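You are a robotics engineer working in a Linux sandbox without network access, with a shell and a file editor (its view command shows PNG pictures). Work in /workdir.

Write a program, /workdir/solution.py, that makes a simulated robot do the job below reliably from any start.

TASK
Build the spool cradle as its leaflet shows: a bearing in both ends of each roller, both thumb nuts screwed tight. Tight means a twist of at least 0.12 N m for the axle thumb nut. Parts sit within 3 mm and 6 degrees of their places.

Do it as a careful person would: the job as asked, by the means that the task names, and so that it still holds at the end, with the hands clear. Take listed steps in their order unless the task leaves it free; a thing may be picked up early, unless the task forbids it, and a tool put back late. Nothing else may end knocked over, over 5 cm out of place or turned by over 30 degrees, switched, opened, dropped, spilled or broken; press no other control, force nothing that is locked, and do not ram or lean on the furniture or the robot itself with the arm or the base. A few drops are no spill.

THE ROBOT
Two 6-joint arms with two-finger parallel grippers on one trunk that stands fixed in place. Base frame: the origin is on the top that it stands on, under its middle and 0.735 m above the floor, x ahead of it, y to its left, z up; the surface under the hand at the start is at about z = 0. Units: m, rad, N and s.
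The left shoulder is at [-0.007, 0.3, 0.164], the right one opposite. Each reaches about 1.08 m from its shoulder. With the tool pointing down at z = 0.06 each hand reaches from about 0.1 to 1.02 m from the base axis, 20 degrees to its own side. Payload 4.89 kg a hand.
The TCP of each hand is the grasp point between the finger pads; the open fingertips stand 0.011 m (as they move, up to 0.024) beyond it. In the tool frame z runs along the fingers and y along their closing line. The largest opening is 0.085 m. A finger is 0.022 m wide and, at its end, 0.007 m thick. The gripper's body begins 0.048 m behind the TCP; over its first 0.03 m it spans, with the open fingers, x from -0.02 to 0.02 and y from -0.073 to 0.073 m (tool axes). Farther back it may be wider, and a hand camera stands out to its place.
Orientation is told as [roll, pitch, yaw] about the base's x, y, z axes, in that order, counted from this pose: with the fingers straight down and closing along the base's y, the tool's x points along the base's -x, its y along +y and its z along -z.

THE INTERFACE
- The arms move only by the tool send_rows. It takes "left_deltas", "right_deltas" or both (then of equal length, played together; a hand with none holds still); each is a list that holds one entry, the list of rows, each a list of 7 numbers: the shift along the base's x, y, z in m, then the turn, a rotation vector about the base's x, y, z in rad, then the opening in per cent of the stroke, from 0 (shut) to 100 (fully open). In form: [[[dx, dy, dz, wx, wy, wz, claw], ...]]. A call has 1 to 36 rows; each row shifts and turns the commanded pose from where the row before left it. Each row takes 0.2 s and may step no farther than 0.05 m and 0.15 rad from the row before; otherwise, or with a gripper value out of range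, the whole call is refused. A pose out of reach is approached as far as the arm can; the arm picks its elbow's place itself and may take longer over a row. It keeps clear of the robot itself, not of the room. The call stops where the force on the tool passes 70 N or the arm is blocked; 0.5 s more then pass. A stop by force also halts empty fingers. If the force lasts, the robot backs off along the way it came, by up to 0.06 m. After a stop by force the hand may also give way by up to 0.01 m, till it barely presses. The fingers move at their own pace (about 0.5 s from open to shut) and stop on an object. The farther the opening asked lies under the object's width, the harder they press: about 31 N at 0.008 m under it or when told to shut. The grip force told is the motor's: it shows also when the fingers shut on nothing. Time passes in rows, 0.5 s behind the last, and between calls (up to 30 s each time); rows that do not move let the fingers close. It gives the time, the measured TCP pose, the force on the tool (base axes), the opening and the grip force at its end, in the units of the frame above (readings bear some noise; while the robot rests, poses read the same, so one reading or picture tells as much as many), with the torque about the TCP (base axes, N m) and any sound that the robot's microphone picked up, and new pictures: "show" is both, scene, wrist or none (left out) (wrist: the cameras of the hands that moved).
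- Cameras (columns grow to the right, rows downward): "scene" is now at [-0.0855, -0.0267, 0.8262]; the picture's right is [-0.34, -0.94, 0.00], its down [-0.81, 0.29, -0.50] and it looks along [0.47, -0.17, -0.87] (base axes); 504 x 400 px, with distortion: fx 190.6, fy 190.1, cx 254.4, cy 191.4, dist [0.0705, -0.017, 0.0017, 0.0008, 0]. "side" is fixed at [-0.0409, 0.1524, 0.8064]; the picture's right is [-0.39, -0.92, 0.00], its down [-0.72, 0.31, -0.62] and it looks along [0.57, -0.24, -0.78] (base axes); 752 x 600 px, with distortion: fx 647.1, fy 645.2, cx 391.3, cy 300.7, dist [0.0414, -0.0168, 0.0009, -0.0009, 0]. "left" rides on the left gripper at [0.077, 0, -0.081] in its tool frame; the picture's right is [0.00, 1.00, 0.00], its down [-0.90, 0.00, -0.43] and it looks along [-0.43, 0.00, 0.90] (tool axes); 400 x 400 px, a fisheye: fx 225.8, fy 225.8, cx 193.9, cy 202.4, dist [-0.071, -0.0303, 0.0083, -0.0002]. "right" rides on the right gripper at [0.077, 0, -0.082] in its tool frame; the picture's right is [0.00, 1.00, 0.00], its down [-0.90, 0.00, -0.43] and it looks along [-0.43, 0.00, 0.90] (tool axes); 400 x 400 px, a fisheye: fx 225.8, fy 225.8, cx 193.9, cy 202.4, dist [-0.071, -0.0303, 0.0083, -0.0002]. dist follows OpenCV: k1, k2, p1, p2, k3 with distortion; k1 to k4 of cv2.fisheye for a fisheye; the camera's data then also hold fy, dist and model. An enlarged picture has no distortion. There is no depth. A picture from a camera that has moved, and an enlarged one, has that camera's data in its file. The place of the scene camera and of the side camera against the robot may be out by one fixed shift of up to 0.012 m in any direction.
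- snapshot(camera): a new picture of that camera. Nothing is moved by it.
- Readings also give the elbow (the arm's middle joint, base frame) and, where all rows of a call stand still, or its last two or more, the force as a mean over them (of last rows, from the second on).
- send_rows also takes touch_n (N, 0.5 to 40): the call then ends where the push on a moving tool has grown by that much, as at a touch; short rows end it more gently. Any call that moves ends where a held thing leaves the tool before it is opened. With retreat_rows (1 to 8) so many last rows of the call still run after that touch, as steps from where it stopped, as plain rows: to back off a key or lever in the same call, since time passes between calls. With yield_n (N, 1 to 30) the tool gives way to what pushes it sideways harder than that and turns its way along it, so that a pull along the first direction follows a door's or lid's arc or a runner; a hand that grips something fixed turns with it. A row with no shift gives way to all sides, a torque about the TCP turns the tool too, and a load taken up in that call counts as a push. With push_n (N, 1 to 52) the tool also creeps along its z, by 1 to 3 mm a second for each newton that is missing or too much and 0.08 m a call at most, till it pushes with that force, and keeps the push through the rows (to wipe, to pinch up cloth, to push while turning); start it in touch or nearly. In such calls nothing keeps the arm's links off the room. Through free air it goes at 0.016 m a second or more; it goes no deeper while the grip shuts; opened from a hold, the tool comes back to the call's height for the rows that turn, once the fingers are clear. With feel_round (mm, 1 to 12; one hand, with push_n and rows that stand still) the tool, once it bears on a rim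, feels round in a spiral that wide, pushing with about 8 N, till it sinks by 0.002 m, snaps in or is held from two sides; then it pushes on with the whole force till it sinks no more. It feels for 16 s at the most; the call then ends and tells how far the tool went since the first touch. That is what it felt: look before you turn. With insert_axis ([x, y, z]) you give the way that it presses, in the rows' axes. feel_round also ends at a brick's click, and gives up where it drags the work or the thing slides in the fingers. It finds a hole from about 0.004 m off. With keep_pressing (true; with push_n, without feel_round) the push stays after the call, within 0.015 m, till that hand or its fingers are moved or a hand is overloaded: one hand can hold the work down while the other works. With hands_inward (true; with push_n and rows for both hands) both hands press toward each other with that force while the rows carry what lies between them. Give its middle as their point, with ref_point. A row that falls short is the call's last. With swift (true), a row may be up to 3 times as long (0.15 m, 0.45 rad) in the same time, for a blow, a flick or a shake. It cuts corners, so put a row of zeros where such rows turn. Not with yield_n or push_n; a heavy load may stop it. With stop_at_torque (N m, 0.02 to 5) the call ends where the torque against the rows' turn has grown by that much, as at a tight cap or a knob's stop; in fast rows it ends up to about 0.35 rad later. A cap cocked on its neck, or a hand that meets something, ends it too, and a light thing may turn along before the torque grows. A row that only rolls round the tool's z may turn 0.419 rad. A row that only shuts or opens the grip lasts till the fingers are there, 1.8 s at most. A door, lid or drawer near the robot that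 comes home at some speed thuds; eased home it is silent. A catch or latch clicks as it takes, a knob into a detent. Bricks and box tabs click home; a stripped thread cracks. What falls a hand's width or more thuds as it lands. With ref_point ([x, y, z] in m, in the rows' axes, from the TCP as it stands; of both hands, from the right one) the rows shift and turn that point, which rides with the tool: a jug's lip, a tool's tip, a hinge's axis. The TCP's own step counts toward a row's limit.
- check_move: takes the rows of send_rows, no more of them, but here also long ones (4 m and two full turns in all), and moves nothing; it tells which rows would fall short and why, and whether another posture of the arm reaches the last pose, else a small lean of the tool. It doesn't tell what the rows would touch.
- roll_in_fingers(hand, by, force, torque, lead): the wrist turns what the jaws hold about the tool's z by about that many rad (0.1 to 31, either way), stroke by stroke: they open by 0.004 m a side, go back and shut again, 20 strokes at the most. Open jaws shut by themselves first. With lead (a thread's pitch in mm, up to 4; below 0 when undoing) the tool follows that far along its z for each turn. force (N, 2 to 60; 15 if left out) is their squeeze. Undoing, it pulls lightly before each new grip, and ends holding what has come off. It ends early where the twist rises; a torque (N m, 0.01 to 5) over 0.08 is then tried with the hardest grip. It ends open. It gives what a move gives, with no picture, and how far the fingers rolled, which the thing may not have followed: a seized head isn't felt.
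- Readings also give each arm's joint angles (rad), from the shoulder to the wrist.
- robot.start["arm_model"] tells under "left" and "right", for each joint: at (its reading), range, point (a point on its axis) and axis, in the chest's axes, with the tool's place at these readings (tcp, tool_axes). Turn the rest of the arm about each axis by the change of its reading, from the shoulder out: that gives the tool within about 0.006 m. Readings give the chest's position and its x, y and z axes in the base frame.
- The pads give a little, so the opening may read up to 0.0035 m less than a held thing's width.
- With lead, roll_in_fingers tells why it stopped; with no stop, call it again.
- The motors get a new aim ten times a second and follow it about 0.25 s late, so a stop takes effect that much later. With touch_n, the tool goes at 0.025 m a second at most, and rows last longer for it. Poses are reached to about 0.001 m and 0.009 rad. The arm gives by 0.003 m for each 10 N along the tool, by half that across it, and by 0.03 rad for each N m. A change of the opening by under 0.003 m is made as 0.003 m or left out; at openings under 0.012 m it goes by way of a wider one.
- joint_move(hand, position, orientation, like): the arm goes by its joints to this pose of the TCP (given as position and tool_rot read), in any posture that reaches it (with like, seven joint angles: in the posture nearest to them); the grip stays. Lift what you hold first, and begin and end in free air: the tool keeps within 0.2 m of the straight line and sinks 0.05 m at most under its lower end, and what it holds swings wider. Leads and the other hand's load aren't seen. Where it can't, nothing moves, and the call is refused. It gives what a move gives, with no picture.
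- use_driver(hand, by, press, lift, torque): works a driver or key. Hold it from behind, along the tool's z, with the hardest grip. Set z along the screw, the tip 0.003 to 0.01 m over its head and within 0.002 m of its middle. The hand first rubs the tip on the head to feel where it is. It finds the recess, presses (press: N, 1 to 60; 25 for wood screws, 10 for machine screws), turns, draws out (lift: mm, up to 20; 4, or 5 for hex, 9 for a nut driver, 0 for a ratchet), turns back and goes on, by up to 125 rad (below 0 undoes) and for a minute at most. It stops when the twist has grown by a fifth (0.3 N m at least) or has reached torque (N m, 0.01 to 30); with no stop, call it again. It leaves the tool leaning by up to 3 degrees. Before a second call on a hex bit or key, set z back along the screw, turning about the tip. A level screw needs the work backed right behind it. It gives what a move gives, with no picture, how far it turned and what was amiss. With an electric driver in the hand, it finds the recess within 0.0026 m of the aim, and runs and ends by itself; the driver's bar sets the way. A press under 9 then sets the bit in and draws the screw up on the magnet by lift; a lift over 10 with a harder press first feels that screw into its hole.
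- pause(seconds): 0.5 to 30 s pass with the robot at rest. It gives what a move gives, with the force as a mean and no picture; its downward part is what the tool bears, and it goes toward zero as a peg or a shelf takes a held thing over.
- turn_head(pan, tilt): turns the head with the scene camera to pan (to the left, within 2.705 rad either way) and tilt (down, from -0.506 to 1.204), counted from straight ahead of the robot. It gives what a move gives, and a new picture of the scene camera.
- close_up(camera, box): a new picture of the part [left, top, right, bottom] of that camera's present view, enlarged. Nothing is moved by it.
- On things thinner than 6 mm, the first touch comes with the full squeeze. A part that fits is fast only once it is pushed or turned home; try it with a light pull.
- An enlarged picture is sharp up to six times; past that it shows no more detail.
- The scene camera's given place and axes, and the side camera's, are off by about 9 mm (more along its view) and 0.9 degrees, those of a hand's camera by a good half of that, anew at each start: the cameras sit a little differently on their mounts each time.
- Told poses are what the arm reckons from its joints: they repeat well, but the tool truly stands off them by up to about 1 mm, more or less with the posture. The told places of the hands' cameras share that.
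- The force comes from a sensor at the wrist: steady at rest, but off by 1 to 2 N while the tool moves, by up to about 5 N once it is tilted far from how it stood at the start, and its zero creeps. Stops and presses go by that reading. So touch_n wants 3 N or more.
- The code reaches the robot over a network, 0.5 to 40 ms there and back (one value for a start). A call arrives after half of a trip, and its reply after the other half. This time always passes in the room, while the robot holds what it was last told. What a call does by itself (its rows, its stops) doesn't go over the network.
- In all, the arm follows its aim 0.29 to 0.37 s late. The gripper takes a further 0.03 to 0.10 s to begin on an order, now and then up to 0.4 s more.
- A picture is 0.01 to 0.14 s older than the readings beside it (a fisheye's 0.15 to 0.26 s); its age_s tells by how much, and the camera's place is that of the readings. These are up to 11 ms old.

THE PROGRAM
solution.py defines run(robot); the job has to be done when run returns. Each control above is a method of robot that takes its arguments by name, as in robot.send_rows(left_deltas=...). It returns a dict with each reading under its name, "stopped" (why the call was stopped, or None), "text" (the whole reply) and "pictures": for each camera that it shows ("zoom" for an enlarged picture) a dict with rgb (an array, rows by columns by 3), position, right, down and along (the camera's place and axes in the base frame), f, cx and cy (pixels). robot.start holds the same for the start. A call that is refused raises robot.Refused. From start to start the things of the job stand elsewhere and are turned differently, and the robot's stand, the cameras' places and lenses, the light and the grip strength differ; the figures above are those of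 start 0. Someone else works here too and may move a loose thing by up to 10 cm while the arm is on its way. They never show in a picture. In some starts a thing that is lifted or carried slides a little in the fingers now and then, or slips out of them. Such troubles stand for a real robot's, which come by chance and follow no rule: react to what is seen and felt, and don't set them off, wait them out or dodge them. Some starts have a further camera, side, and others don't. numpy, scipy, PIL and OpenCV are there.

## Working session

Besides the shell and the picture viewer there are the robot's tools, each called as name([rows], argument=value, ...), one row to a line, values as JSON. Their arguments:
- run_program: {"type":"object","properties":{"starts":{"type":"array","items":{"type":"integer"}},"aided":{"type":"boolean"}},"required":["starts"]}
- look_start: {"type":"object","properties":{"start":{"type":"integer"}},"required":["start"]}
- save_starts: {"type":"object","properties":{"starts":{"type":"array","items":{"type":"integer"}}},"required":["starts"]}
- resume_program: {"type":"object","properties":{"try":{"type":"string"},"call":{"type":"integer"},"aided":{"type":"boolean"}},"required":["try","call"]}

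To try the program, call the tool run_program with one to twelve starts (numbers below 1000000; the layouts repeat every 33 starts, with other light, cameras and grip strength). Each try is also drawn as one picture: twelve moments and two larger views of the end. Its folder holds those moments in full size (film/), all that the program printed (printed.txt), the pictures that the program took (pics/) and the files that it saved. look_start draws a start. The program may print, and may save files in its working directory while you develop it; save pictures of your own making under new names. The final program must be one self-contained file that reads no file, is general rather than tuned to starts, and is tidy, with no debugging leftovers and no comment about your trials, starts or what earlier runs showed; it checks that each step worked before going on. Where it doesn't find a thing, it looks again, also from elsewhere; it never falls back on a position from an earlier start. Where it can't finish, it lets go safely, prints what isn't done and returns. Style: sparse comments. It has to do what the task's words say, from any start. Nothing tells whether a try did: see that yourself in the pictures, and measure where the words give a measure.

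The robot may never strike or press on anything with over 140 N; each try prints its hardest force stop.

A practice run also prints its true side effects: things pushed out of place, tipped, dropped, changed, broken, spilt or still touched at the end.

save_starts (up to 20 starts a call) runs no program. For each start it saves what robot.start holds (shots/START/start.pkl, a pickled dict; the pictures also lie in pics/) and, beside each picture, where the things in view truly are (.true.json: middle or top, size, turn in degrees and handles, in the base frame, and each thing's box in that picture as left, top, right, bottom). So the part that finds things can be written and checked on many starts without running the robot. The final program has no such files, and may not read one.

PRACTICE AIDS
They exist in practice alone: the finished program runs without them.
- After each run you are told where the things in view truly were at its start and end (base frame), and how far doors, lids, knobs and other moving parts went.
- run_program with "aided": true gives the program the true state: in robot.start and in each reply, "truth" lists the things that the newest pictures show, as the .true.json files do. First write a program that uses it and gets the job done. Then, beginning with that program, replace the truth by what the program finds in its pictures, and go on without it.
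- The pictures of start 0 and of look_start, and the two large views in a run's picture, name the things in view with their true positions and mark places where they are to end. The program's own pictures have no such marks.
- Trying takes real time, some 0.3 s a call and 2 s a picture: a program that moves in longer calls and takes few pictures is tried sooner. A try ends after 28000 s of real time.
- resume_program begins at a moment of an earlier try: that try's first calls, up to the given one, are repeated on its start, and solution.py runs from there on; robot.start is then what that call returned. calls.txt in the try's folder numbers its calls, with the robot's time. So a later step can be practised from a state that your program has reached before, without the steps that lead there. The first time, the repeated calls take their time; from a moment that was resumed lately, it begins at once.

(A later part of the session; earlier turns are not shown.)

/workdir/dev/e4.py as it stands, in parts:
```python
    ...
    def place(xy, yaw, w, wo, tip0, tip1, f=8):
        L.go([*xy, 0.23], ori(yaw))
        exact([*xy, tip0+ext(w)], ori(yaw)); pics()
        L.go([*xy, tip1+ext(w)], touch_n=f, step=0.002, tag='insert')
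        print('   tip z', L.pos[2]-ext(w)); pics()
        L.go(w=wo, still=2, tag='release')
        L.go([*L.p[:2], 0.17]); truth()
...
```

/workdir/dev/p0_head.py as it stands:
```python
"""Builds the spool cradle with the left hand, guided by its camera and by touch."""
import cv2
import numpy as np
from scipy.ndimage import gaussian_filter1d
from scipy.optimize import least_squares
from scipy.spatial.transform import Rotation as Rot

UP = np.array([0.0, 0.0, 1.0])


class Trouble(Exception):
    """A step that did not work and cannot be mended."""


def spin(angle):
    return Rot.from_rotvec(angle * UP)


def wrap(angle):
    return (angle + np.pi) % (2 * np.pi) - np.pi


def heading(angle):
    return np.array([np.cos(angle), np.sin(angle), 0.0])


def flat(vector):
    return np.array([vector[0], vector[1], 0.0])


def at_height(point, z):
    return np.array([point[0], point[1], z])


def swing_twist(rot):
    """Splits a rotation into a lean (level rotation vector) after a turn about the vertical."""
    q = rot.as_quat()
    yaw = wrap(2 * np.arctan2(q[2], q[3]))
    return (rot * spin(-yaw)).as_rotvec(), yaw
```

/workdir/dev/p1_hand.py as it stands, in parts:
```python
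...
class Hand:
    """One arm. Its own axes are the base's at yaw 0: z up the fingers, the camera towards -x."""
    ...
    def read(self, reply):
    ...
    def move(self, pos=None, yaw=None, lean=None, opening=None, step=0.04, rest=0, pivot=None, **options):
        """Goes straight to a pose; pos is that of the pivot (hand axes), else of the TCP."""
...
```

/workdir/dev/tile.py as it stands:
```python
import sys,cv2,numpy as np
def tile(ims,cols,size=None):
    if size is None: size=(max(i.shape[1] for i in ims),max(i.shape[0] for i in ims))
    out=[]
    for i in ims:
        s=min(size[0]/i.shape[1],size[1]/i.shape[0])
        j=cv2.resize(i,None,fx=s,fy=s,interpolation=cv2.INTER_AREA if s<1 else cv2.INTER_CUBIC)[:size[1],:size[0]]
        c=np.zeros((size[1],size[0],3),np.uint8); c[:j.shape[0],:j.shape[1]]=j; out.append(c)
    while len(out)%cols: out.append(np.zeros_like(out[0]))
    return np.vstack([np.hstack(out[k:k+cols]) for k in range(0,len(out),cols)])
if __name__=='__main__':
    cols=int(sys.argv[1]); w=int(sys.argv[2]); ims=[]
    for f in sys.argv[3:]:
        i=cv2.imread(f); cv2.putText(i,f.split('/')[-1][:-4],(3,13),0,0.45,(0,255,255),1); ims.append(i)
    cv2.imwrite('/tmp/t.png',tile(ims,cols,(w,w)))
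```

View /tmp/t.png

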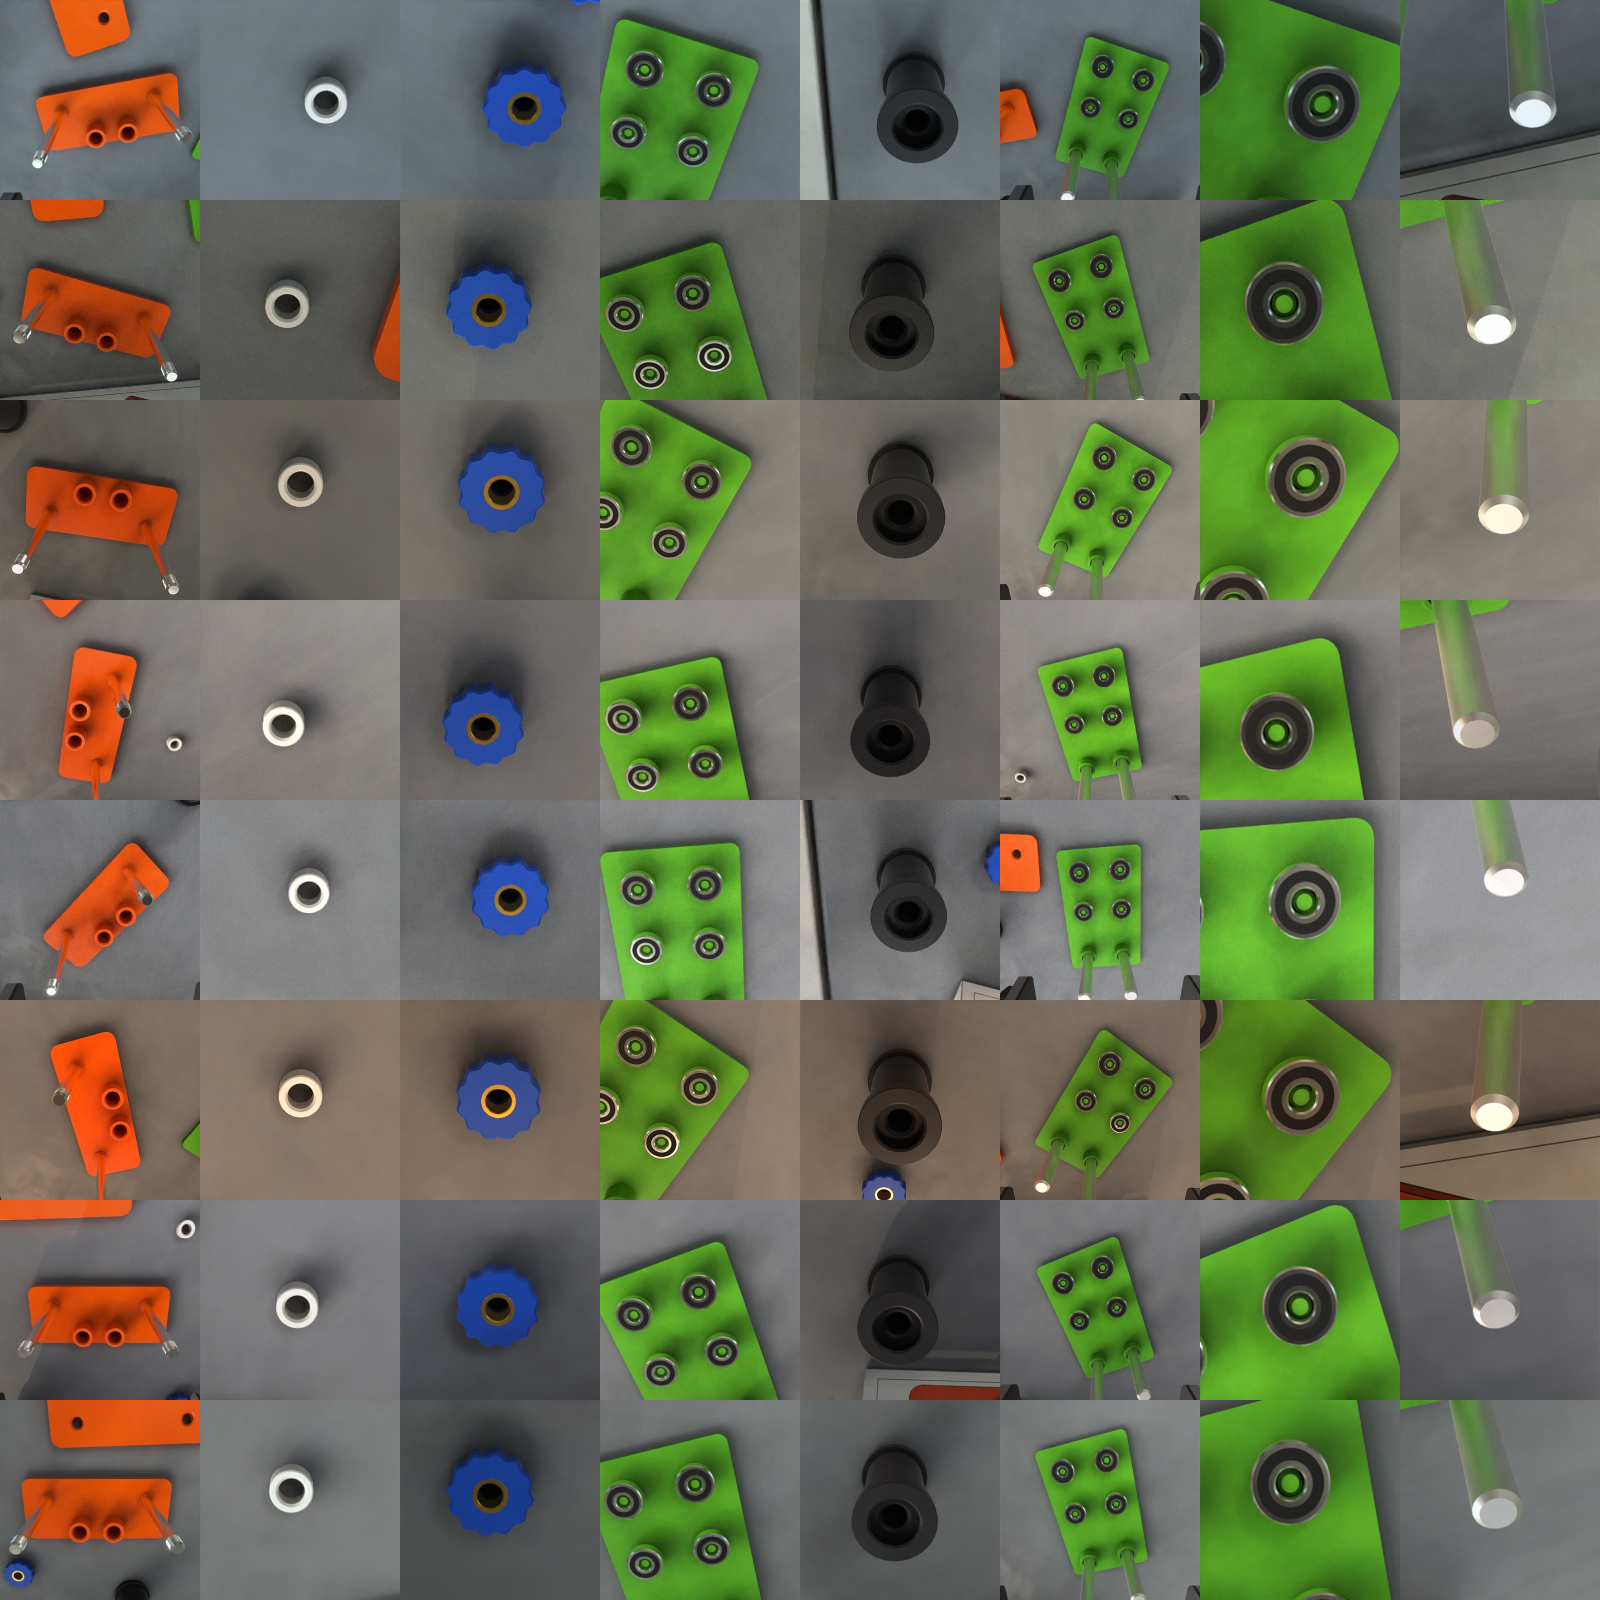

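```bash
cd /workdir/dev; cat > v2.py <<'E'
import pickle,cv2,numpy as np
from tile import tile
def fproj(pic, X):
    d = X - pic['position']
    x, y, z = d @ pic['right'], d @ pic['down'], d @ pic['along']
    r = np.hypot(x, y); th = np.arctan2(r, z); k = pic['dist']
    td = th*(1+k[0]*th**2+k[1]*th**4+k[2]*th**6+k[3]*th**8)
    return np.stack([pic['cx']+pic['f']*td*x/r, pic['cy']+pic['fy']*td*y/r],-1).astype('f4')
xs=np.arange(0.05,0.85,0.002); ys=np.arange(0.2,-0.4,-0.002)
X=np.dstack([*np.meshgrid(xs,ys),np.zeros((len(ys),len(xs)))])
ims=[]
for s in (1,2,5,6,8,9,10,11):
    D,T=pickle.load(open(f'/workdir/runs/009_start{s}/data.pkl','rb'))
    for k in (2,0):
        uv=fproj(D[k][2],X); ims.append(cv2.remap(D[k][2]['rgb'][...,::-1].copy(),uv,None,cv2.INTER_LINEAR))
    print(s,[(t['name'],t['centre'],t.get('size'),t.get('turn')) for t in T if 'leaf' in t['name']][:2])
print(T[0])
cv2.imwrite('/tmp/t.png',tile(ims,4))
E
python3 v2.py
```

```text
1 [('spool cradle leaflet', [0.404, -0.403, 0.133], [0.42, 0.193, 0.265], None)]
2 [('spool cradle leaflet', [0.522, -0.384, 0.133], [0.42, 0.193, 0.265], None)]
5 [('spool cradle leaflet', [0.427, -0.42, 0.133], [0.42, 0.193, 0.265], None)]
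6 [('spool cradle leaflet', [0.545, -0.411, 0.133], [0.42, 0.193, 0.265], None)]
8 [('spool cradle leaflet', [0.535, -0.357, 0.133], [0.42, 0.193, 0.265], None)]
9 [('spool cradle leaflet', [0.501, -0.397, 0.133], [0.42, 0.193, 0.265], None)]
10 [('spool cradle leaflet', [0.458, -0.419, 0.133], [0.42, 0.193, 0.265], None)]
11 [('spool cradle leaflet', [0.372, -0.415, 0.133], [0.42, 0.193, 0.265], None)]
{'name': 'cradle frame', 'centre': [0.386, -0.152, 0.055], 'size': [0.132, 0.056, 0.11], 'yaw': 54.0, 'tilt': 0, 'foot_top_z': [0.0, 0.11]}
```

View /tmp/t.png

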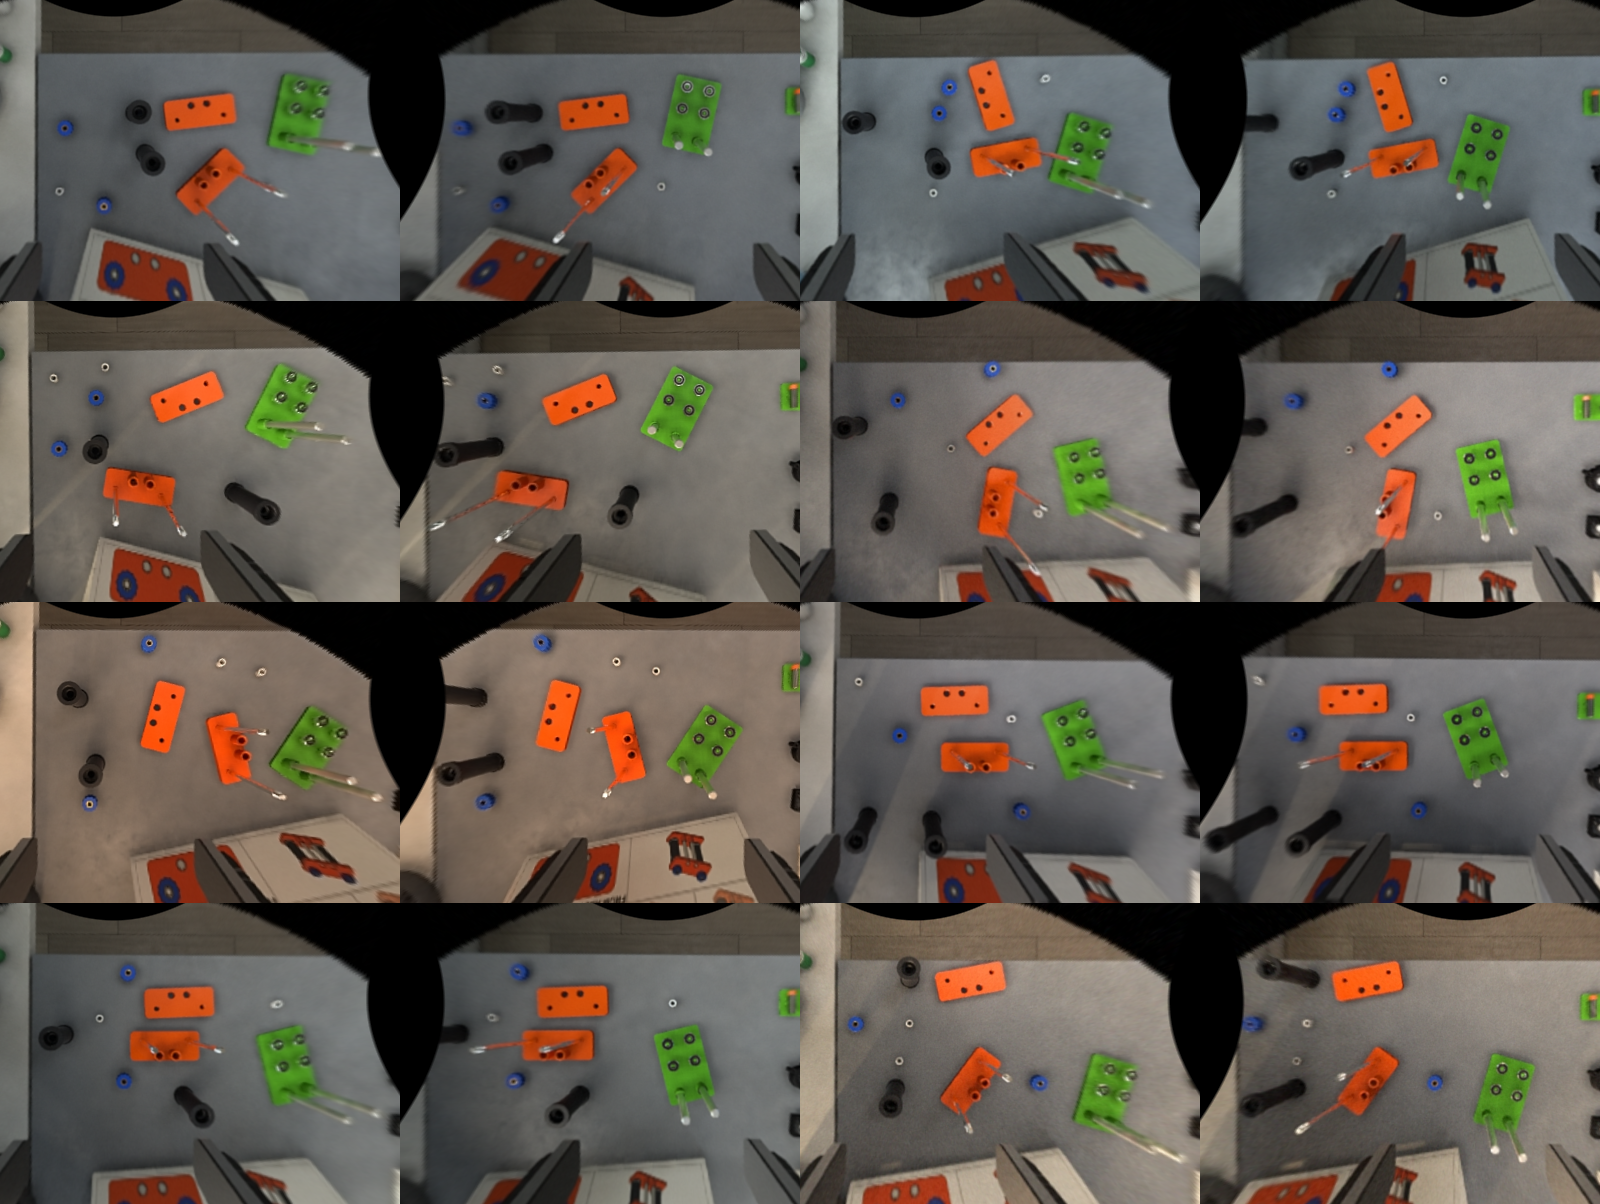

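```bash
cd /workdir; cat > dev/e7.py <<'E'


np.set_printoptions(precision=3, suppress=True, linewidth=160)
def run(robot):
    L, R = Hand(robot, 'left'), Hand(robot, 'right')
    L.move(np.array([0.4, 0.0, 0.2]), -np.pi/2, np.zeros(3), rest=2)
    def chk(p, yaw, show=False):
        d = np.array(p) - L.aim; t = yaw - L.yaw
        r = robot.check_move(left_deltas=[[[d[0], d[1], 0, 0, 0, t/2, 100], [0, 0, 0, 0, 0, t/2, 100], [0, 0, d[2], 0, 0, 0, 100]]])
        if show: print({k: v for k, v in r.items() if k != 'pictures'})
        return r['text']
    chk([0.4, -0.1, 0.1], -np.pi/2, True)
    def test():
        for p in ([0.16, -0.18, 0.03], [0.16, -0.24, 0.03], [0.2, -0.28, 0.03], [0.16, -0.24, 0.17]):
            for yaw in (-np.pi, -np.pi/2, 0):
                print('   ', p, round(yaw, 1), chk(p, yaw).replace('\n', ' ')[:130])
    R.move(at_height(R.pos, 0.42)); R.move(np.array([0.62, -0.42, 0.42]))
    print('right', R.pos, R.joints)
    chk([0.16, -0.24, 0.03], -np.pi/2, True)
    for p, lean in (([0.5, -0.2, 0.75], -1.2), ([0.3, -0.75, 0.55], 0)):
        ok = R.move(np.array(p), lean=np.array([0, lean, 0.]), rest=2, show='scene')
        print('right', ok, R.pos, R.joints)
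        test()
    print(robot.start['arm_model'])
E
cat dev/p0_head.py dev/p1_hand.py dev/e7.py > solution.py
```

```text
(no output)
```

run_program(starts=[1], aided=true)

```text
start 1: the program ran to its end; ended at 13 s after 31 calls; force stops 1, the hardest at 70 N; side effects: none; picture: runs/010_start1/film.png
truly, at the start (base frame, m): cradle frame middle [0.456, -0.16, 0.055], turned -135.0 degrees; sealed roller bearing middle [0.656, 0.012, 0.015], turned 168.0 degrees; sealed roller bearing middle [0.615, 0.021, 0.015], turned 168.0 degrees; sealed roller bearing middle [0.647, -0.029, 0.015], turned 168.0 degrees; sealed roller bearing middle [0.606, -0.02, 0.015], turned 168.0 degrees; flanged roller middle [0.333, -0.108, 0.036], turned -117.0 degrees; axle spacer middle [0.567, -0.17, 0.004], turned -30.0 degrees; brace bar middle [0.635, -0.083, 0.051], turned 168.0 degrees; flanged roller middle [0.312, -0.028, 0.036], turned 169.0 degrees; axle spacer middle [0.167, -0.181, 0.004], turned 98.0 degrees; brace bar middle [0.594, -0.075, 0.051], turned 168.0 degrees; cradle cheek middle [0.436, -0.027, 0.004], turned -173.0 degrees; axle thumb nut middle [0.179, -0.058, 0.007], turned 76.0 degrees; axle thumb nut middle [0.253, -0.206, 0.007], turned 168.0 degrees; spool cradle leaflet middle [0.404, -0.403, 0.133], turned 164.0 degrees; bearing rack middle [0.625, -0.031, 0.011], turned 168.0 degrees
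truly, at the end (base frame, m): cradle frame middle [0.456, -0.16, 0.055], turned -135.0 degrees; sealed roller bearing middle [0.656, 0.012, 0.015], turned 168.0 degrees; sealed roller bearing middle [0.615, 0.021, 0.015], turned 168.0 degrees; sealed roller bearing middle [0.647, -0.029, 0.015], turned 168.0 degrees; sealed roller bearing middle [0.606, -0.02, 0.015], turned 168.0 degrees; flanged roller middle [0.333, -0.108, 0.036], turned -117.0 degrees; axle spacer middle [0.567, -0.17, 0.004], turned -30.0 degrees; brace bar middle [0.635, -0.083, 0.051], turned 168.0 degrees; flanged roller middle [0.312, -0.028, 0.036], turned 169.0 degrees; axle spacer middle [0.167, -0.181, 0.004], turned 98.0 degrees; brace bar middle [0.594, -0.075, 0.051], turned 168.0 degrees; cradle cheek middle [0.436, -0.027, 0.004], turned -173.0 degrees; axle thumb nut middle [0.179, -0.058, 0.007], turned 76.0 degrees; axle thumb nut middle [0.253, -0.206, 0.007], turned 168.0 degrees; bearing rack middle [0.625, -0.031, 0.011], turned 168.0 degrees; green grease pot middle [0.055, 0.085, 0.03], turned 90.0 degrees
 and 0.175 rad; another posture 
    [0.2, -0.28, 0.03] -3.1 left hand would fall short: row 1, 2, 3 (row 1: the arm would meet the other arm; short by 0.091 m and 0.192 rad; no clear posture
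    [0.2, -0.28, 0.03] -1.6 left hand would fall short: row 1, 2, 3 (row 1: the arm would meet the other arm; short by 0.091 m and 0.0 rad; no clear posture r
    [0.2, -0.28, 0.03] 0 left hand would fall short: row 1, 2, 3 (row 1: the arm would meet the other arm; short by 0.091 m and 0.192 rad; no clear posture
    [0.16, -0.24, 0.17] -3.1 left hand would fall short: row 1, 2, 3 (row 1: the arm would meet the other arm; short by 0.077 m and 0.175 rad; no clear posture
    [0.16, -0.24, 0.17] -1.6 left hand would fall short: row 1, 2, 3 (row 1: the arm would meet the other arm; short by 0.077 m and 0.0 rad; no clear posture r
    [0.16, -0.24, 0.17] 0 left hand would fall short: row 1, 2, 3 (row 1: the arm would meet the other arm; short by 0.077 m and 0.175 rad; no clear posture
{'left': {'at': [0.44052, 0.04974, 0.0, 1.531, 1.58127, 1.57167, 0.4393], 'range': [[-2.96706, 2.96706], [-1.65806, 1.95477], [0.0, 0.0], [0.03491, 2.86234], [-1.15192, 4.76475], [-2.96706, 2.96706], [-3.05433, 3.05433]], 'point': [[0.06, 0.42, 0.0], [0.0012, 0.2952, 0.0], [0.0012, 0.2952, 0.0], [0.0761, 0.4047, 0.4245], [0.4307, 0.2375, 0.4207], [0.3765, 0.1227, 0.4207], [0.4671, 0.0801, 0.3207]], 'axis': [[0.0, 0.0, -1.0], [0.4264, 0.9046, 0.0], [0.0, 0.0, 0.0], [0.4264, 0.9046, 0.0], [-0.4264, -0.9046, 0.0], [0.9046, -0.4264, 0.0006], [-0.001, -0.0006, 1.0]], 'slides': [False, False, False, False, False, False, False], 'tcp': [0.4672, 0.0802, 0.1787], 'tool_axes': [[-1.0, 0.0012, -0.0009], [0.0012, 1.0, 0.0006], [0.001, 0.0006, -1.0]]}, 'right': {'at': [-0.36128, -0.23928, 0.0, 1.88304, 1.6455, 1.57097, -0.36024], 'range': [[-2.96706, 2.96706], [-1.65806, 1.95477], [0.0, 0.0], [0.03491, 2.86234], [-1.15192, 4.76475], [-2.96706, 2.96706], [-3.05433, 3.05433]], 'point': [[0.06, -0.42, 0.0], [0.1088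, -0.2909, 0.0], [0.1088, -0.2909, 0.0], [-0.0318, -0.3778, 0.4129], [0.3339, -0.5161, 0.3843], [0.3788, -0.3973, 0.3843], [0.4725, -0.4327, 0.2845]], 'axis': [[0.0, 0.0, 1.0], [0.3535, 0.9354, 0.0], [0.0, 0.0, 0.0], [0.3535, 0.9354, 0.0], [-0.3535, -0.9354, 0.0], [-0.9354, 0.3535, -0.0017], [0.0015, -0.0008, -1.0]], 'slides': [False, False, False, False, False, False, False], 'tcp': [0.4727, -0.4328, 0.1425], 'tool_axes': [[-1.0, 0.001, -0.0015], [0.001, 1.0, -0.0008], [0.0015, -0.0008, -1.0]]}}
```

```bash
cd /workdir; cut -c1-420 runs/010_start1/printed.txt | head -n 32; cat runs/010_start1/calls.txt | cut -c1-200 | grep -v check_move; ls runs/010_start1/film
```

```text
{'stopped': None, 'text': 'every row is in reach', 'every row is in reach': '', 'truth': [{'name': 'cradle frame', 'centre': [0.456, -0.16, 0.055], 'size': [0.132, 0.056, 0.11], 'yaw': -135.0, 'tilt': 0, 'foot_top_z': [0.0, 0.11]}, {'name': 'sealed roller bearing', 'centre': [0.656, 0.012, 0.015], 'size': [0.022, 0.022, 0.007], 'yaw': 168.0, 'tilt': 0, 'foot_top_z': [0.011, 0.018]}, {'name': 'sealed roller bearing', 
right [ 0.62 -0.42  0.42] [-0.241, 0.14, 0.0, 1.234, 1.374, 1.571, -0.241]
{'stopped': None, 'text': 'left hand would fall short: row 1, 2, 3 (row 1: the arm would meet the other arm; short by 0.062 m and 0.0 rad; no clear posture reaches the last pose from here)', 'left hand would fall short': 'row 1, 2, 3 (row 1: the arm would meet the other arm; short by 0.062 m and 0.0 rad; no clear posture reaches the last pose from here)', 'truth': [{'name': 'cradle frame', 'centre': [0.456, -0.16, 0.
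right True [ 0.5  -0.2   0.75] [0.349, -0.271, 0.0, 1.386, 2.29, 1.897, 0.134]
    [0.16, -0.18, 0.03] -3.1 every row is in reach
    [0.16, -0.18, 0.03] -1.6 every row is in reach
    [0.16, -0.18, 0.03] 0 every row is in reach
    [0.16, -0.24, 0.03] -3.1 every row is in reach
    [0.16, -0.24, 0.03] -1.6 left hand would fall short: row 3 (row 3: the arm would meet the other arm; short by 0.113 m and 0.0 rad; another posture of the a
    [0.16, -0.24, 0.03] 0 left hand would fall short: row 3 (row 3: the arm would meet the other arm; short by 0.1 m and 0.0 rad; no clear posture reaches t
    [0.2, -0.28, 0.03] -3.1 every row is in reach
    [0.2, -0.28, 0.03] -1.6 every row is in reach
    [0.2, -0.28, 0.03] 0 every row is in reach
    [0.16, -0.24, 0.17] -3.1 every row is in reach
    [0.16, -0.24, 0.17] -1.6 every row is in reach
    [0.16, -0.24, 0.17] 0 every row is in reach
right False [ 0.326 -0.676  0.578] [-1.257, -0.239, 0.0, 1.169, 0.981, 1.405, -1.253]
    [0.16, -0.18, 0.03] -3.1 every row is in reach
    [0.16, -0.18, 0.03] -1.6 every row is in reach
    [0.16, -0.18, 0.03] 0 every row is in reach
    [0.16, -0.24, 0.03] -3.1 left hand would fall short: row 1, 2, 3 (row 1: the arm would meet the other arm; short by 0.077 m and 0.175 rad; another posture 
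    [0.16, -0.24, 0.03] -1.6 left hand would fall short: row 1, 2, 3 (row 1: the arm would meet the other arm; short by 0.077 m and 0.0 rad; no clear posture r
    [0.16, -0.24, 0.03] 0 left hand would fall short: row 1, 2, 3 (row 1: the arm would meet the other arm; short by 0.077 m and 0.175 rad; another posture 
    [0.2, -0.28, 0.03] -3.1 left hand would fall short: row 1, 2, 3 (row 1: the arm would meet the other arm; short by 0.091 m and 0.192 rad; no clear posture
    [0.2, -0.28, 0.03] -1.6 left hand would fall short: row 1, 2, 3 (row 1: the arm would meet the other arm; short by 0.091 m and 0.0 rad; no clear posture r
    [0.2, -0.28, 0.03] 0 left hand would fall short: row 1, 2, 3 (row 1: the arm would meet the other arm; short by 0.091 m and 0.192 rad; no clear posture
    [0.16, -0.24, 0.17] -3.1 left hand would fall short: row 1, 2, 3 (row 1: the arm would meet the other arm; short by 0.077 m and 0.175 rad; no clear posture
    [0.16, -0.24, 0.17] -1.6 left hand would fall short: row 1, 2, 3 (row 1: the arm would meet the other arm; short by 0.077 m and 0.0 rad; no clear posture r
    [0.16, -0.24, 0.17] 0 left hand would fall short: row 1, 2, 3 (row 1: the arm would meet the other arm; short by 0.077 m and 0.175 rad; no clear posture
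{'left': {'at': [0.44052, 0.04974, 0.0, 1.531, 1.58127, 1.57167, 0.4393], 'range': [[-2.96706, 2.96706], [-1.65806, 1.95477], [0.0, 0.0], [0.03491, 2.86234], [-1.15192, 4.76475], [-2.96706, 2.96706], [-3.05433, 3.05433]], 'point': [[0.06, 0.42, 0.0], [0.0012, 0.2952, 0.0], [0.0012, 0.2952, 0.0], [0.0761, 0.4047, 0.4245], [0.4307, 0.2375, 0.4207], [0.3765, 0.1227, 0.4207], [0.4671, 0.0801, 0.3207]], 'axis': [[0.0, 0.0
1 3.6 s send_rows
3 4.8 s send_rows
4 6.4 s send_rows
6 9.6 s send_rows
19 13.2 s send_rows
00_0s.png
01_0s.png
02_6s.png
03_6s.png
04_6s.png
05_10s.png
06_10s.png
07_13s.png
08_13s.png
09_13s.png
10_13s.png
11_13s.png
```

View /workdir/runs/010_start1/film.png

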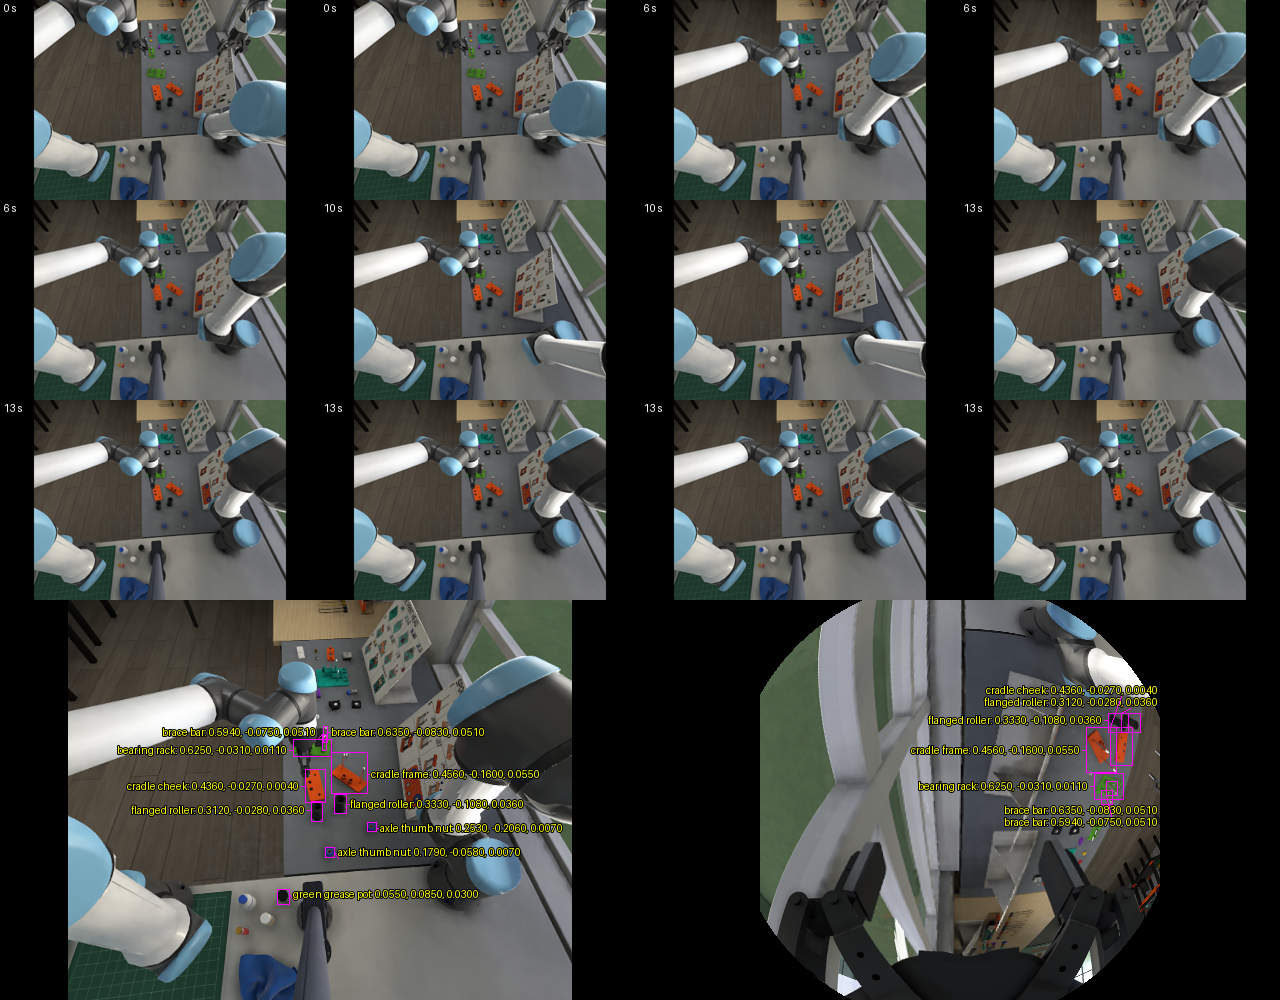

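```bash
cd /workdir/dev; cat > p0_head.py <<'E'
"""Builds the spool cradle with the left hand, guided by its camera and by touch."""
from collections import namedtuple

import cv2
import numpy as np
from scipy.ndimage import gaussian_filter1d
from scipy.optimize import least_squares
from scipy.spatial.transform import Rotation as Rot

UP = np.array([0.0, 0.0, 1.0])
ZERO = np.zeros(3)
LEVEL = Rot.identity()


class Trouble(Exception):
    """A step that did not work and cannot be mended."""


def mm(*values):
    return np.array(values, float) / 1000


def spin(angle):
    return Rot.from_rotvec(angle * UP)


def wrap(angle):
    return (angle + np.pi) % (2 * np.pi) - np.pi


def heading(angle):
    return np.stack([np.cos(angle), np.sin(angle), np.zeros_like(angle, float)], -1)


def flat(vector):
    return np.array([vector[0], vector[1], 0.0])


def at_height(point, z):
    return np.array([point[0], point[1], z])


def apart(a, b):
    return float(np.hypot(a[0] - b[0], a[1] - b[1]))


def swing_twist(rot):
    """Splits a rotation into a lean (level rotation vector) after a turn about the vertical."""
    q = rot.as_quat()
    yaw = wrap(2 * np.arctan2(q[2], q[3]))
    return (rot * spin(-yaw)).as_rotvec(), yaw


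E
cat > p2_see.py <<'E'
# ---------------------------------------------------------------- measuring in pictures

GREY, ORANGE, GREEN, BRASS = np.array([[0.4, 0.4, 0.2], [1, -1, 0], [0, 1, -1], [1, 0, -1]], np.float32)

# The tint falls along the normals; a glossy edge may go either way; an outline counts only where it hides its wall.
Edge = namedtuple("Edge", "points normals tint glossy outline")
Fit = namedtuple("Fit", "pos rot support")


def ring(radius, z, tint, at=ZERO, glossy=False, outline=False, hole=False):
    normals = heading(np.linspace(0, 2 * np.pi, 48, endpoint=False))
    return Edge(at + z * UP + radius * normals, -normals if hole else normals, tint, glossy, outline)


def plate(length, width, corner, z, tint):
    points, normals = [], []
    for k in range(4):
        half = np.array([length, width] if k % 2 == 0 else [width, length]) / 2 - corner
        side = np.linspace(-half[1], half[1], int(half[1] / 0.0015))
        angles = np.r_[0 * side, np.radians([15, 35, 55, 75])]
        centres = np.c_[half[0] + 0 * angles, np.r_[side, [half[1]] * 4], z + 0 * angles]
        points.append(spin(k * np.pi / 2).apply(centres + corner * heading(angles)))
        normals.append(heading(angles + k * np.pi / 2))
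    return Edge(np.vstack(points), np.vstack(normals), tint, False, True)


class View:
    """A picture of the hand's camera; mount is how the camera sits off its told place."""

    def __init__(self, picture, mount):
        self.picture, self.rgb = picture, picture["rgb"].astype(np.float32)
        self.told = Rot.from_matrix(np.c_[picture["right"], picture["down"], picture["along"]])
        self.correct(mount)

    def correct(self, mount):
        self.eye = self.picture["position"] + self.told.apply(mount[:3])
        self.axes = (self.told * Rot.from_rotvec(mount[3:])).as_matrix()

    def project(self, points):
        lens, ray = self.picture, (points - self.eye) @ self.axes
        if "dist" in lens:
            off = np.hypot(ray[..., 0], ray[..., 1]) + 1e-12
            angle = np.arctan2(off, ray[..., 2])
            scale = angle * np.polyval([*lens["dist"][3::-1], 1], angle ** 2) / off
        else:
            scale = 1 / ray[..., 2]
        return ray[..., :2] * scale[..., None] * [lens["f"], lens.get("fy", lens["f"])] + [lens["cx"], lens["cy"]]

    def within(self, pixels):
        return ((pixels > 3) & (pixels < np.array(self.rgb.shape[1::-1]) - 4)).all(-1)

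    def sample(self, pixels):
        return cv2.remap(self.rgb, pixels.astype(np.float32), None, cv2.INTER_LINEAR, borderMode=cv2.BORDER_REPLICATE)

    def colours(self, points):
        return self.sample(self.project(points))

    def shown(self, edge, pos, rot, solids=()):
        """Which of an edge's points this view shows."""
        points = pos + rot.apply(edge.points)
        sight = self.eye - points
        shown = self.within(self.project(points))
        if edge.outline:
            shown &= (sight * rot.apply(edge.normals)).sum(1) < 0
        for centre, radius, top in solids:
            nearest = ((centre - points)[:, :2] * sight[:, :2]).sum(1) / (sight[:, :2] ** 2).sum(1)
            share = np.clip(nearest, 0, (top - points[:, 2]) / sight[:, 2])
            gap = np.linalg.norm((points + share[:, None] * sight - centre)[:, :2], axis=1)
            shown &= (gap > radius + 0.0005) | (points[:, 2] > top - 0.002)
        return shown

    def trace(self, edge, pos, rot, reach, solids=()):
        """Finds an edge near where it is expected: model points, pixels, directions, and the count looked for."""
        shown = self.shown(edge, pos, rot, solids)
        if shown.sum() < 5:
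            return np.zeros((0, 3)), np.zeros((0, 2)), np.zeros((0, 2)), 0
        own, normals = edge.points[shown], edge.normals[shown]
        points = pos + rot.apply(own)
        pixels = self.project(points)
        along = self.project(points + 1e-4 * rot.apply(np.cross(UP, normals))) - pixels
        along /= np.linalg.norm(along, axis=1)[:, None]
        across = along[:, ::-1] * [1, -1]
        scale = ((self.project(points + 1e-4 * rot.apply(normals)) - pixels) * across).sum(1) / 1e-4
        across *= np.sign(scale)[:, None]
        span = int(max(4, 2 * reach * np.median(abs(scale)))) + 7
        steps = np.arange(-span, span + 1) / 2
        profile = sum(self.sample((pixels + k * along)[:, None] + across[:, None] * steps[:, None])
                      for k in (-1, 0, 1)) @ edge.tint / 3
        slope = -gaussian_filter1d(profile, 2, axis=1, order=1)
        slope = abs(slope) if edge.glossy else slope
        best = slope[:, 7:-7].argmax(1) + 7
        before, peak, after = (slope[np.arange(len(best)), best + k] for k in (-1, 0, 1))
        offset = steps[best] + 0.25 * (before - after) / np.minimum(before - 2 * peak + after, -1e-6)
        found = (peak >= np.maximum(before, after)) & (peak > max(0.5, 0.3 * np.median(peak)))
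        return own[found], (pixels + across * offset[:, None])[found], across[found], len(own)


def misses(view, traced, pos, rot):
    own, pixels, across, _ = traced
    return ((view.project(pos + own @ rot.as_matrix().T) - pixels) * across).sum(1)


def search(view, shape, pos, rot, shifts, span, solids=()):
    """The shift at which a shape's edges show best."""
    score = np.zeros(len(shifts))
    for edge in shape:
        shown = view.shown(edge, pos, rot, solids)
        if shown.any():
            points = pos + rot.apply(edge.points[shown]) + shifts[:, None]
            out = span * rot.apply(edge.normals[shown])
            inner, outer = view.colours(points - out), view.colours(points + out)
            step = (inner - outer) @ edge.tint / ((inner + outer) @ GREY + 20)
            score += np.tanh(6 * (abs(step) if edge.glossy else step)).sum(1)
    return shifts[score.argmax()]


def grid(reach, step):
    ticks = np.arange(-reach, reach + step / 2, step)
    return np.array([[x, y, 0.0] for x in ticks for y in ticks])


def fit(views, shape, pos, rot, free, reaches=(0.001, 0.0005, 0.0004), solids=()):
    """Refines a pose; free holds, as rows, the shifts and turns (own axes) that it may make."""
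    def posed(amounts):
        change = amounts @ free
        return pos + rot.apply(change[:3]), rot * Rot.from_rotvec(change[3:])

    def errors(amounts):
        pose = posed(amounts)
        return np.concatenate([misses(view, traced, *pose) for view, traced in seen])

    for reach in reaches:
        seen = [(view, view.trace(edge, pos, rot, reach, solids)) for view in views for edge in shape]
        if sum(len(traced[0]) for _, traced in seen) < 12:
            return Fit(pos, rot, 0.0)
        best = least_squares(errors, np.zeros(len(free)), loss="cauchy", f_scale=max(0.5, 500 * reach), x_scale="jac")
        pos, rot = posed(best.x)
    return Fit(pos, rot, (abs(best.fun) < 1.0).sum() / sum(traced[3] for _, traced in seen))


SLIDING, LYING, STANDING, LOOSE = (np.eye(6)[rows] for rows in ([0, 1], [0, 1, 5], [0, 1, 2], [0, 1, 2, 3, 4]))


def calibrate(views, outline, pos, rot):
    """Finds the camera's mount from several views of a plate that lies on the table."""
    def posed(values):
        for view in views:
            view.correct(values[:6])
        return pos + flat(values[6:8]), rot * spin(values[8])

    def errors(values):
        pose = posed(values)
        return np.concatenate([misses(view, traced, *pose) for view, traced in zip(views, seen)])

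    values, seen = np.zeros(9), []
    for view in views:
        view.correct(values[:6])
        near = pos + search(view, [outline], pos, rot, grid(0.024, 0.002), 0.002)
        alone = fit([view], [outline], near, rot, np.eye(6)[[0, 1, 2, 5]], (0.005, 0.002, 0.001))
        seen.append(view.trace(outline, alone.pos, alone.rot, 0.001))
    for softness in (3.0, 0.5, 0.3):
        best = least_squares(errors, values, loss="cauchy", f_scale=softness, x_scale="jac")
        values = best.x
        pose = posed(values)
        seen = [view.trace(outline, *pose, 0.0007) for view in views]
    support = min((abs(misses(view, traced, *pose)) < 0.8).sum() / max(traced[3], 1) for view, traced in zip(views, seen))
    return values[:6], Fit(*pose, support)


E
cat > lib.py <<'E'
import pickle,sys,glob
for f in sorted(glob.glob('/workdir/dev/p[0-8]_*.py')): exec(compile(open(f).read(),f,'exec'))
from tile import tile
np.set_printoptions(precision=2, suppress=True, linewidth=170)
def overlay(view,shape,pos,rot,solids=(),im=None,col=(0,255,255)):
    if im is None: im=np.clip(view.rgb[...,::-1],0,255).astype('u1').copy()
    for e in shape:
        s=view.shown(e,pos,rot,solids)
        for u in view.project(pos+rot.apply(e.points))[s]: cv2.circle(im,tuple((u*16).astype(int).tolist()),10,col,-1,cv2.LINE_AA,4)
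    return im
E
cat > t1.py <<'E'
from lib import *
import time
OUT=plate(.132,.056,.0085,.008,ORANGE)
M={}
for s in (1,2,3,4,5,6,7,8,9,10,11,33):
    D,T=pickle.load(open(f'/workdir/runs/009_start{s}/data.pkl','rb'))
    g=lambda n:[t for t in T if n in t['name']]
    t=g('cheek')[0]; t0=time.time()
    V=[View(d[2],np.zeros(6)) for d in D[4:10]]
    m,f=calibrate(V,OUT,flat(t['centre'])+mm(5,-6,0),spin(np.radians(t['yaw']+3)))
    M[s]=m
    e=[np.median(abs(misses(v,v.trace(OUT,f.pos,f.rot,.0007),f.pos,f.rot))) for v in V]
    m2=calibrate(V[::2]+V[3:4],OUT,f.pos,f.rot)[0]
    v=View(D[10][2],m); t2=g('frame')[0]
    f2=fit([v],[OUT],flat(t2['centre']),spin(np.radians(t2['yaw'])),np.eye(6)[[0,1,2,5]],(.003,.001,.0005))
    print(s,m*1e3,(m2-m)*1e3,(f.pos-flat(t['centre']))[:2]*1e3,round(f.support,2),round(max(e),2),'frame',(f2.pos-flat(t2['centre']))*1e3,round(f2.support,2),round(time.time()-t0,1))
pickle.dump(M,open('/tmp/M.pkl','wb'))
E
python3 t1.py
```

```text
1 [ -2.77  -2.21   5.56  -4.35 -12.28  -6.72] [-1.11 -0.01 -0.12  0.27  1.8   3.88] [-1.68  0.77] 0.86 0.35 frame [-1.4   1.02  0.34] 0.94 0.3
2 [ -6.68   2.94  -1.23   8.01 -10.49   3.97] [-0.09 -0.37  0.26 -0.54 -0.02  0.85] [-0.33 -1.04] 1.0 0.23 frame [-0.11 -1.02 -0.14] 0.71 0.3
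3 [ -8.96  -2.39   6.75 -13.98  -1.18  -4.73] [ 1.16 -0.7  -0.16 -1.39 -1.75 -6.29] [0.98 0.01] 0.15 1.37 frame [ 0.33 -0.45 -0.16] 0.78 0.3
4 [ 2.79 -1.03  5.81 -0.6   6.08  3.54] [-0.03 -0.18  0.25 -0.09 -0.07  0.18] [ 0.05 -0.14] 0.82 0.33 frame [ 0.42  0.39 -0.29] 0.74 0.3
5 [ 0.17  5.54 13.13  5.08 -4.8  14.61] [-1.    0.03  0.12  0.02  1.56  3.68] [-1.55 -0.13] 0.86 0.2 frame [-1.16  0.15 -0.31] 0.92 0.3
6 [ 2.86 -4.25 -5.41  5.75  6.01  9.89] [-0.03 -0.28  0.2  -0.35  0.66 -1.24] [ 0.45 -1.13] 0.98 0.23 frame [ 0.52 -0.71  0.23] 0.93 0.3
7 [ -4.61   5.96 -13.24   5.13   0.47  -1.11] [-1.63  1.42  0.71  4.26  2.1   9.6 ] [-2.17  0.15] 0.24 1.96 frame [-1.92 -0.13 -0.1 ] 0.81 0.3
8 [-0.04  0.46  4.76 -7.44 -1.   -5.63] [ 0.55 -0.78 -0.14 -2.14 -1.07 -1.76] [ 0.78 -0.88] 0.79 0.38 frame [ 0.33 -1.    0.06] 0.92 0.3
9 [ 1.44  2.25 -2.62  4.25  1.59 -8.29] [-0.18  0.3   0.08  0.68  0.13  1.14] [ 0.15 -0.18] 0.87 0.32 frame [ 0.1  -0.02  0.18] 0.74 0.3
10 [ 0.17  1.96  8.64 -3.95  8.21 -1.64] [-0.31 -0.06  0.04 -0.2   0.47  1.28] [-1.27 -0.36] 0.97 0.4 frame [-0.85 -0.63  0.04] 0.74 0.2
11 [-3.56 -1.93 -1.57 -3.38 -1.98 -2.05] [-0.04 -0.21 -0.01 -0.5   0.07  0.21] [-0.97 -0.85] 0.84 0.2 frame [-0.84 -0.7  -0.48] 0.86 0.3
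33 [-3.06 -1.62 -4.48 -0.18 -3.19 -2.71] [ 0.3  -0.12  0.   -0.36 -0.62 -0.7 ] [-0.67 -0.92] 1.0 0.44 frame [-0.73 -0.8   0.08] 0.94 0.3
```

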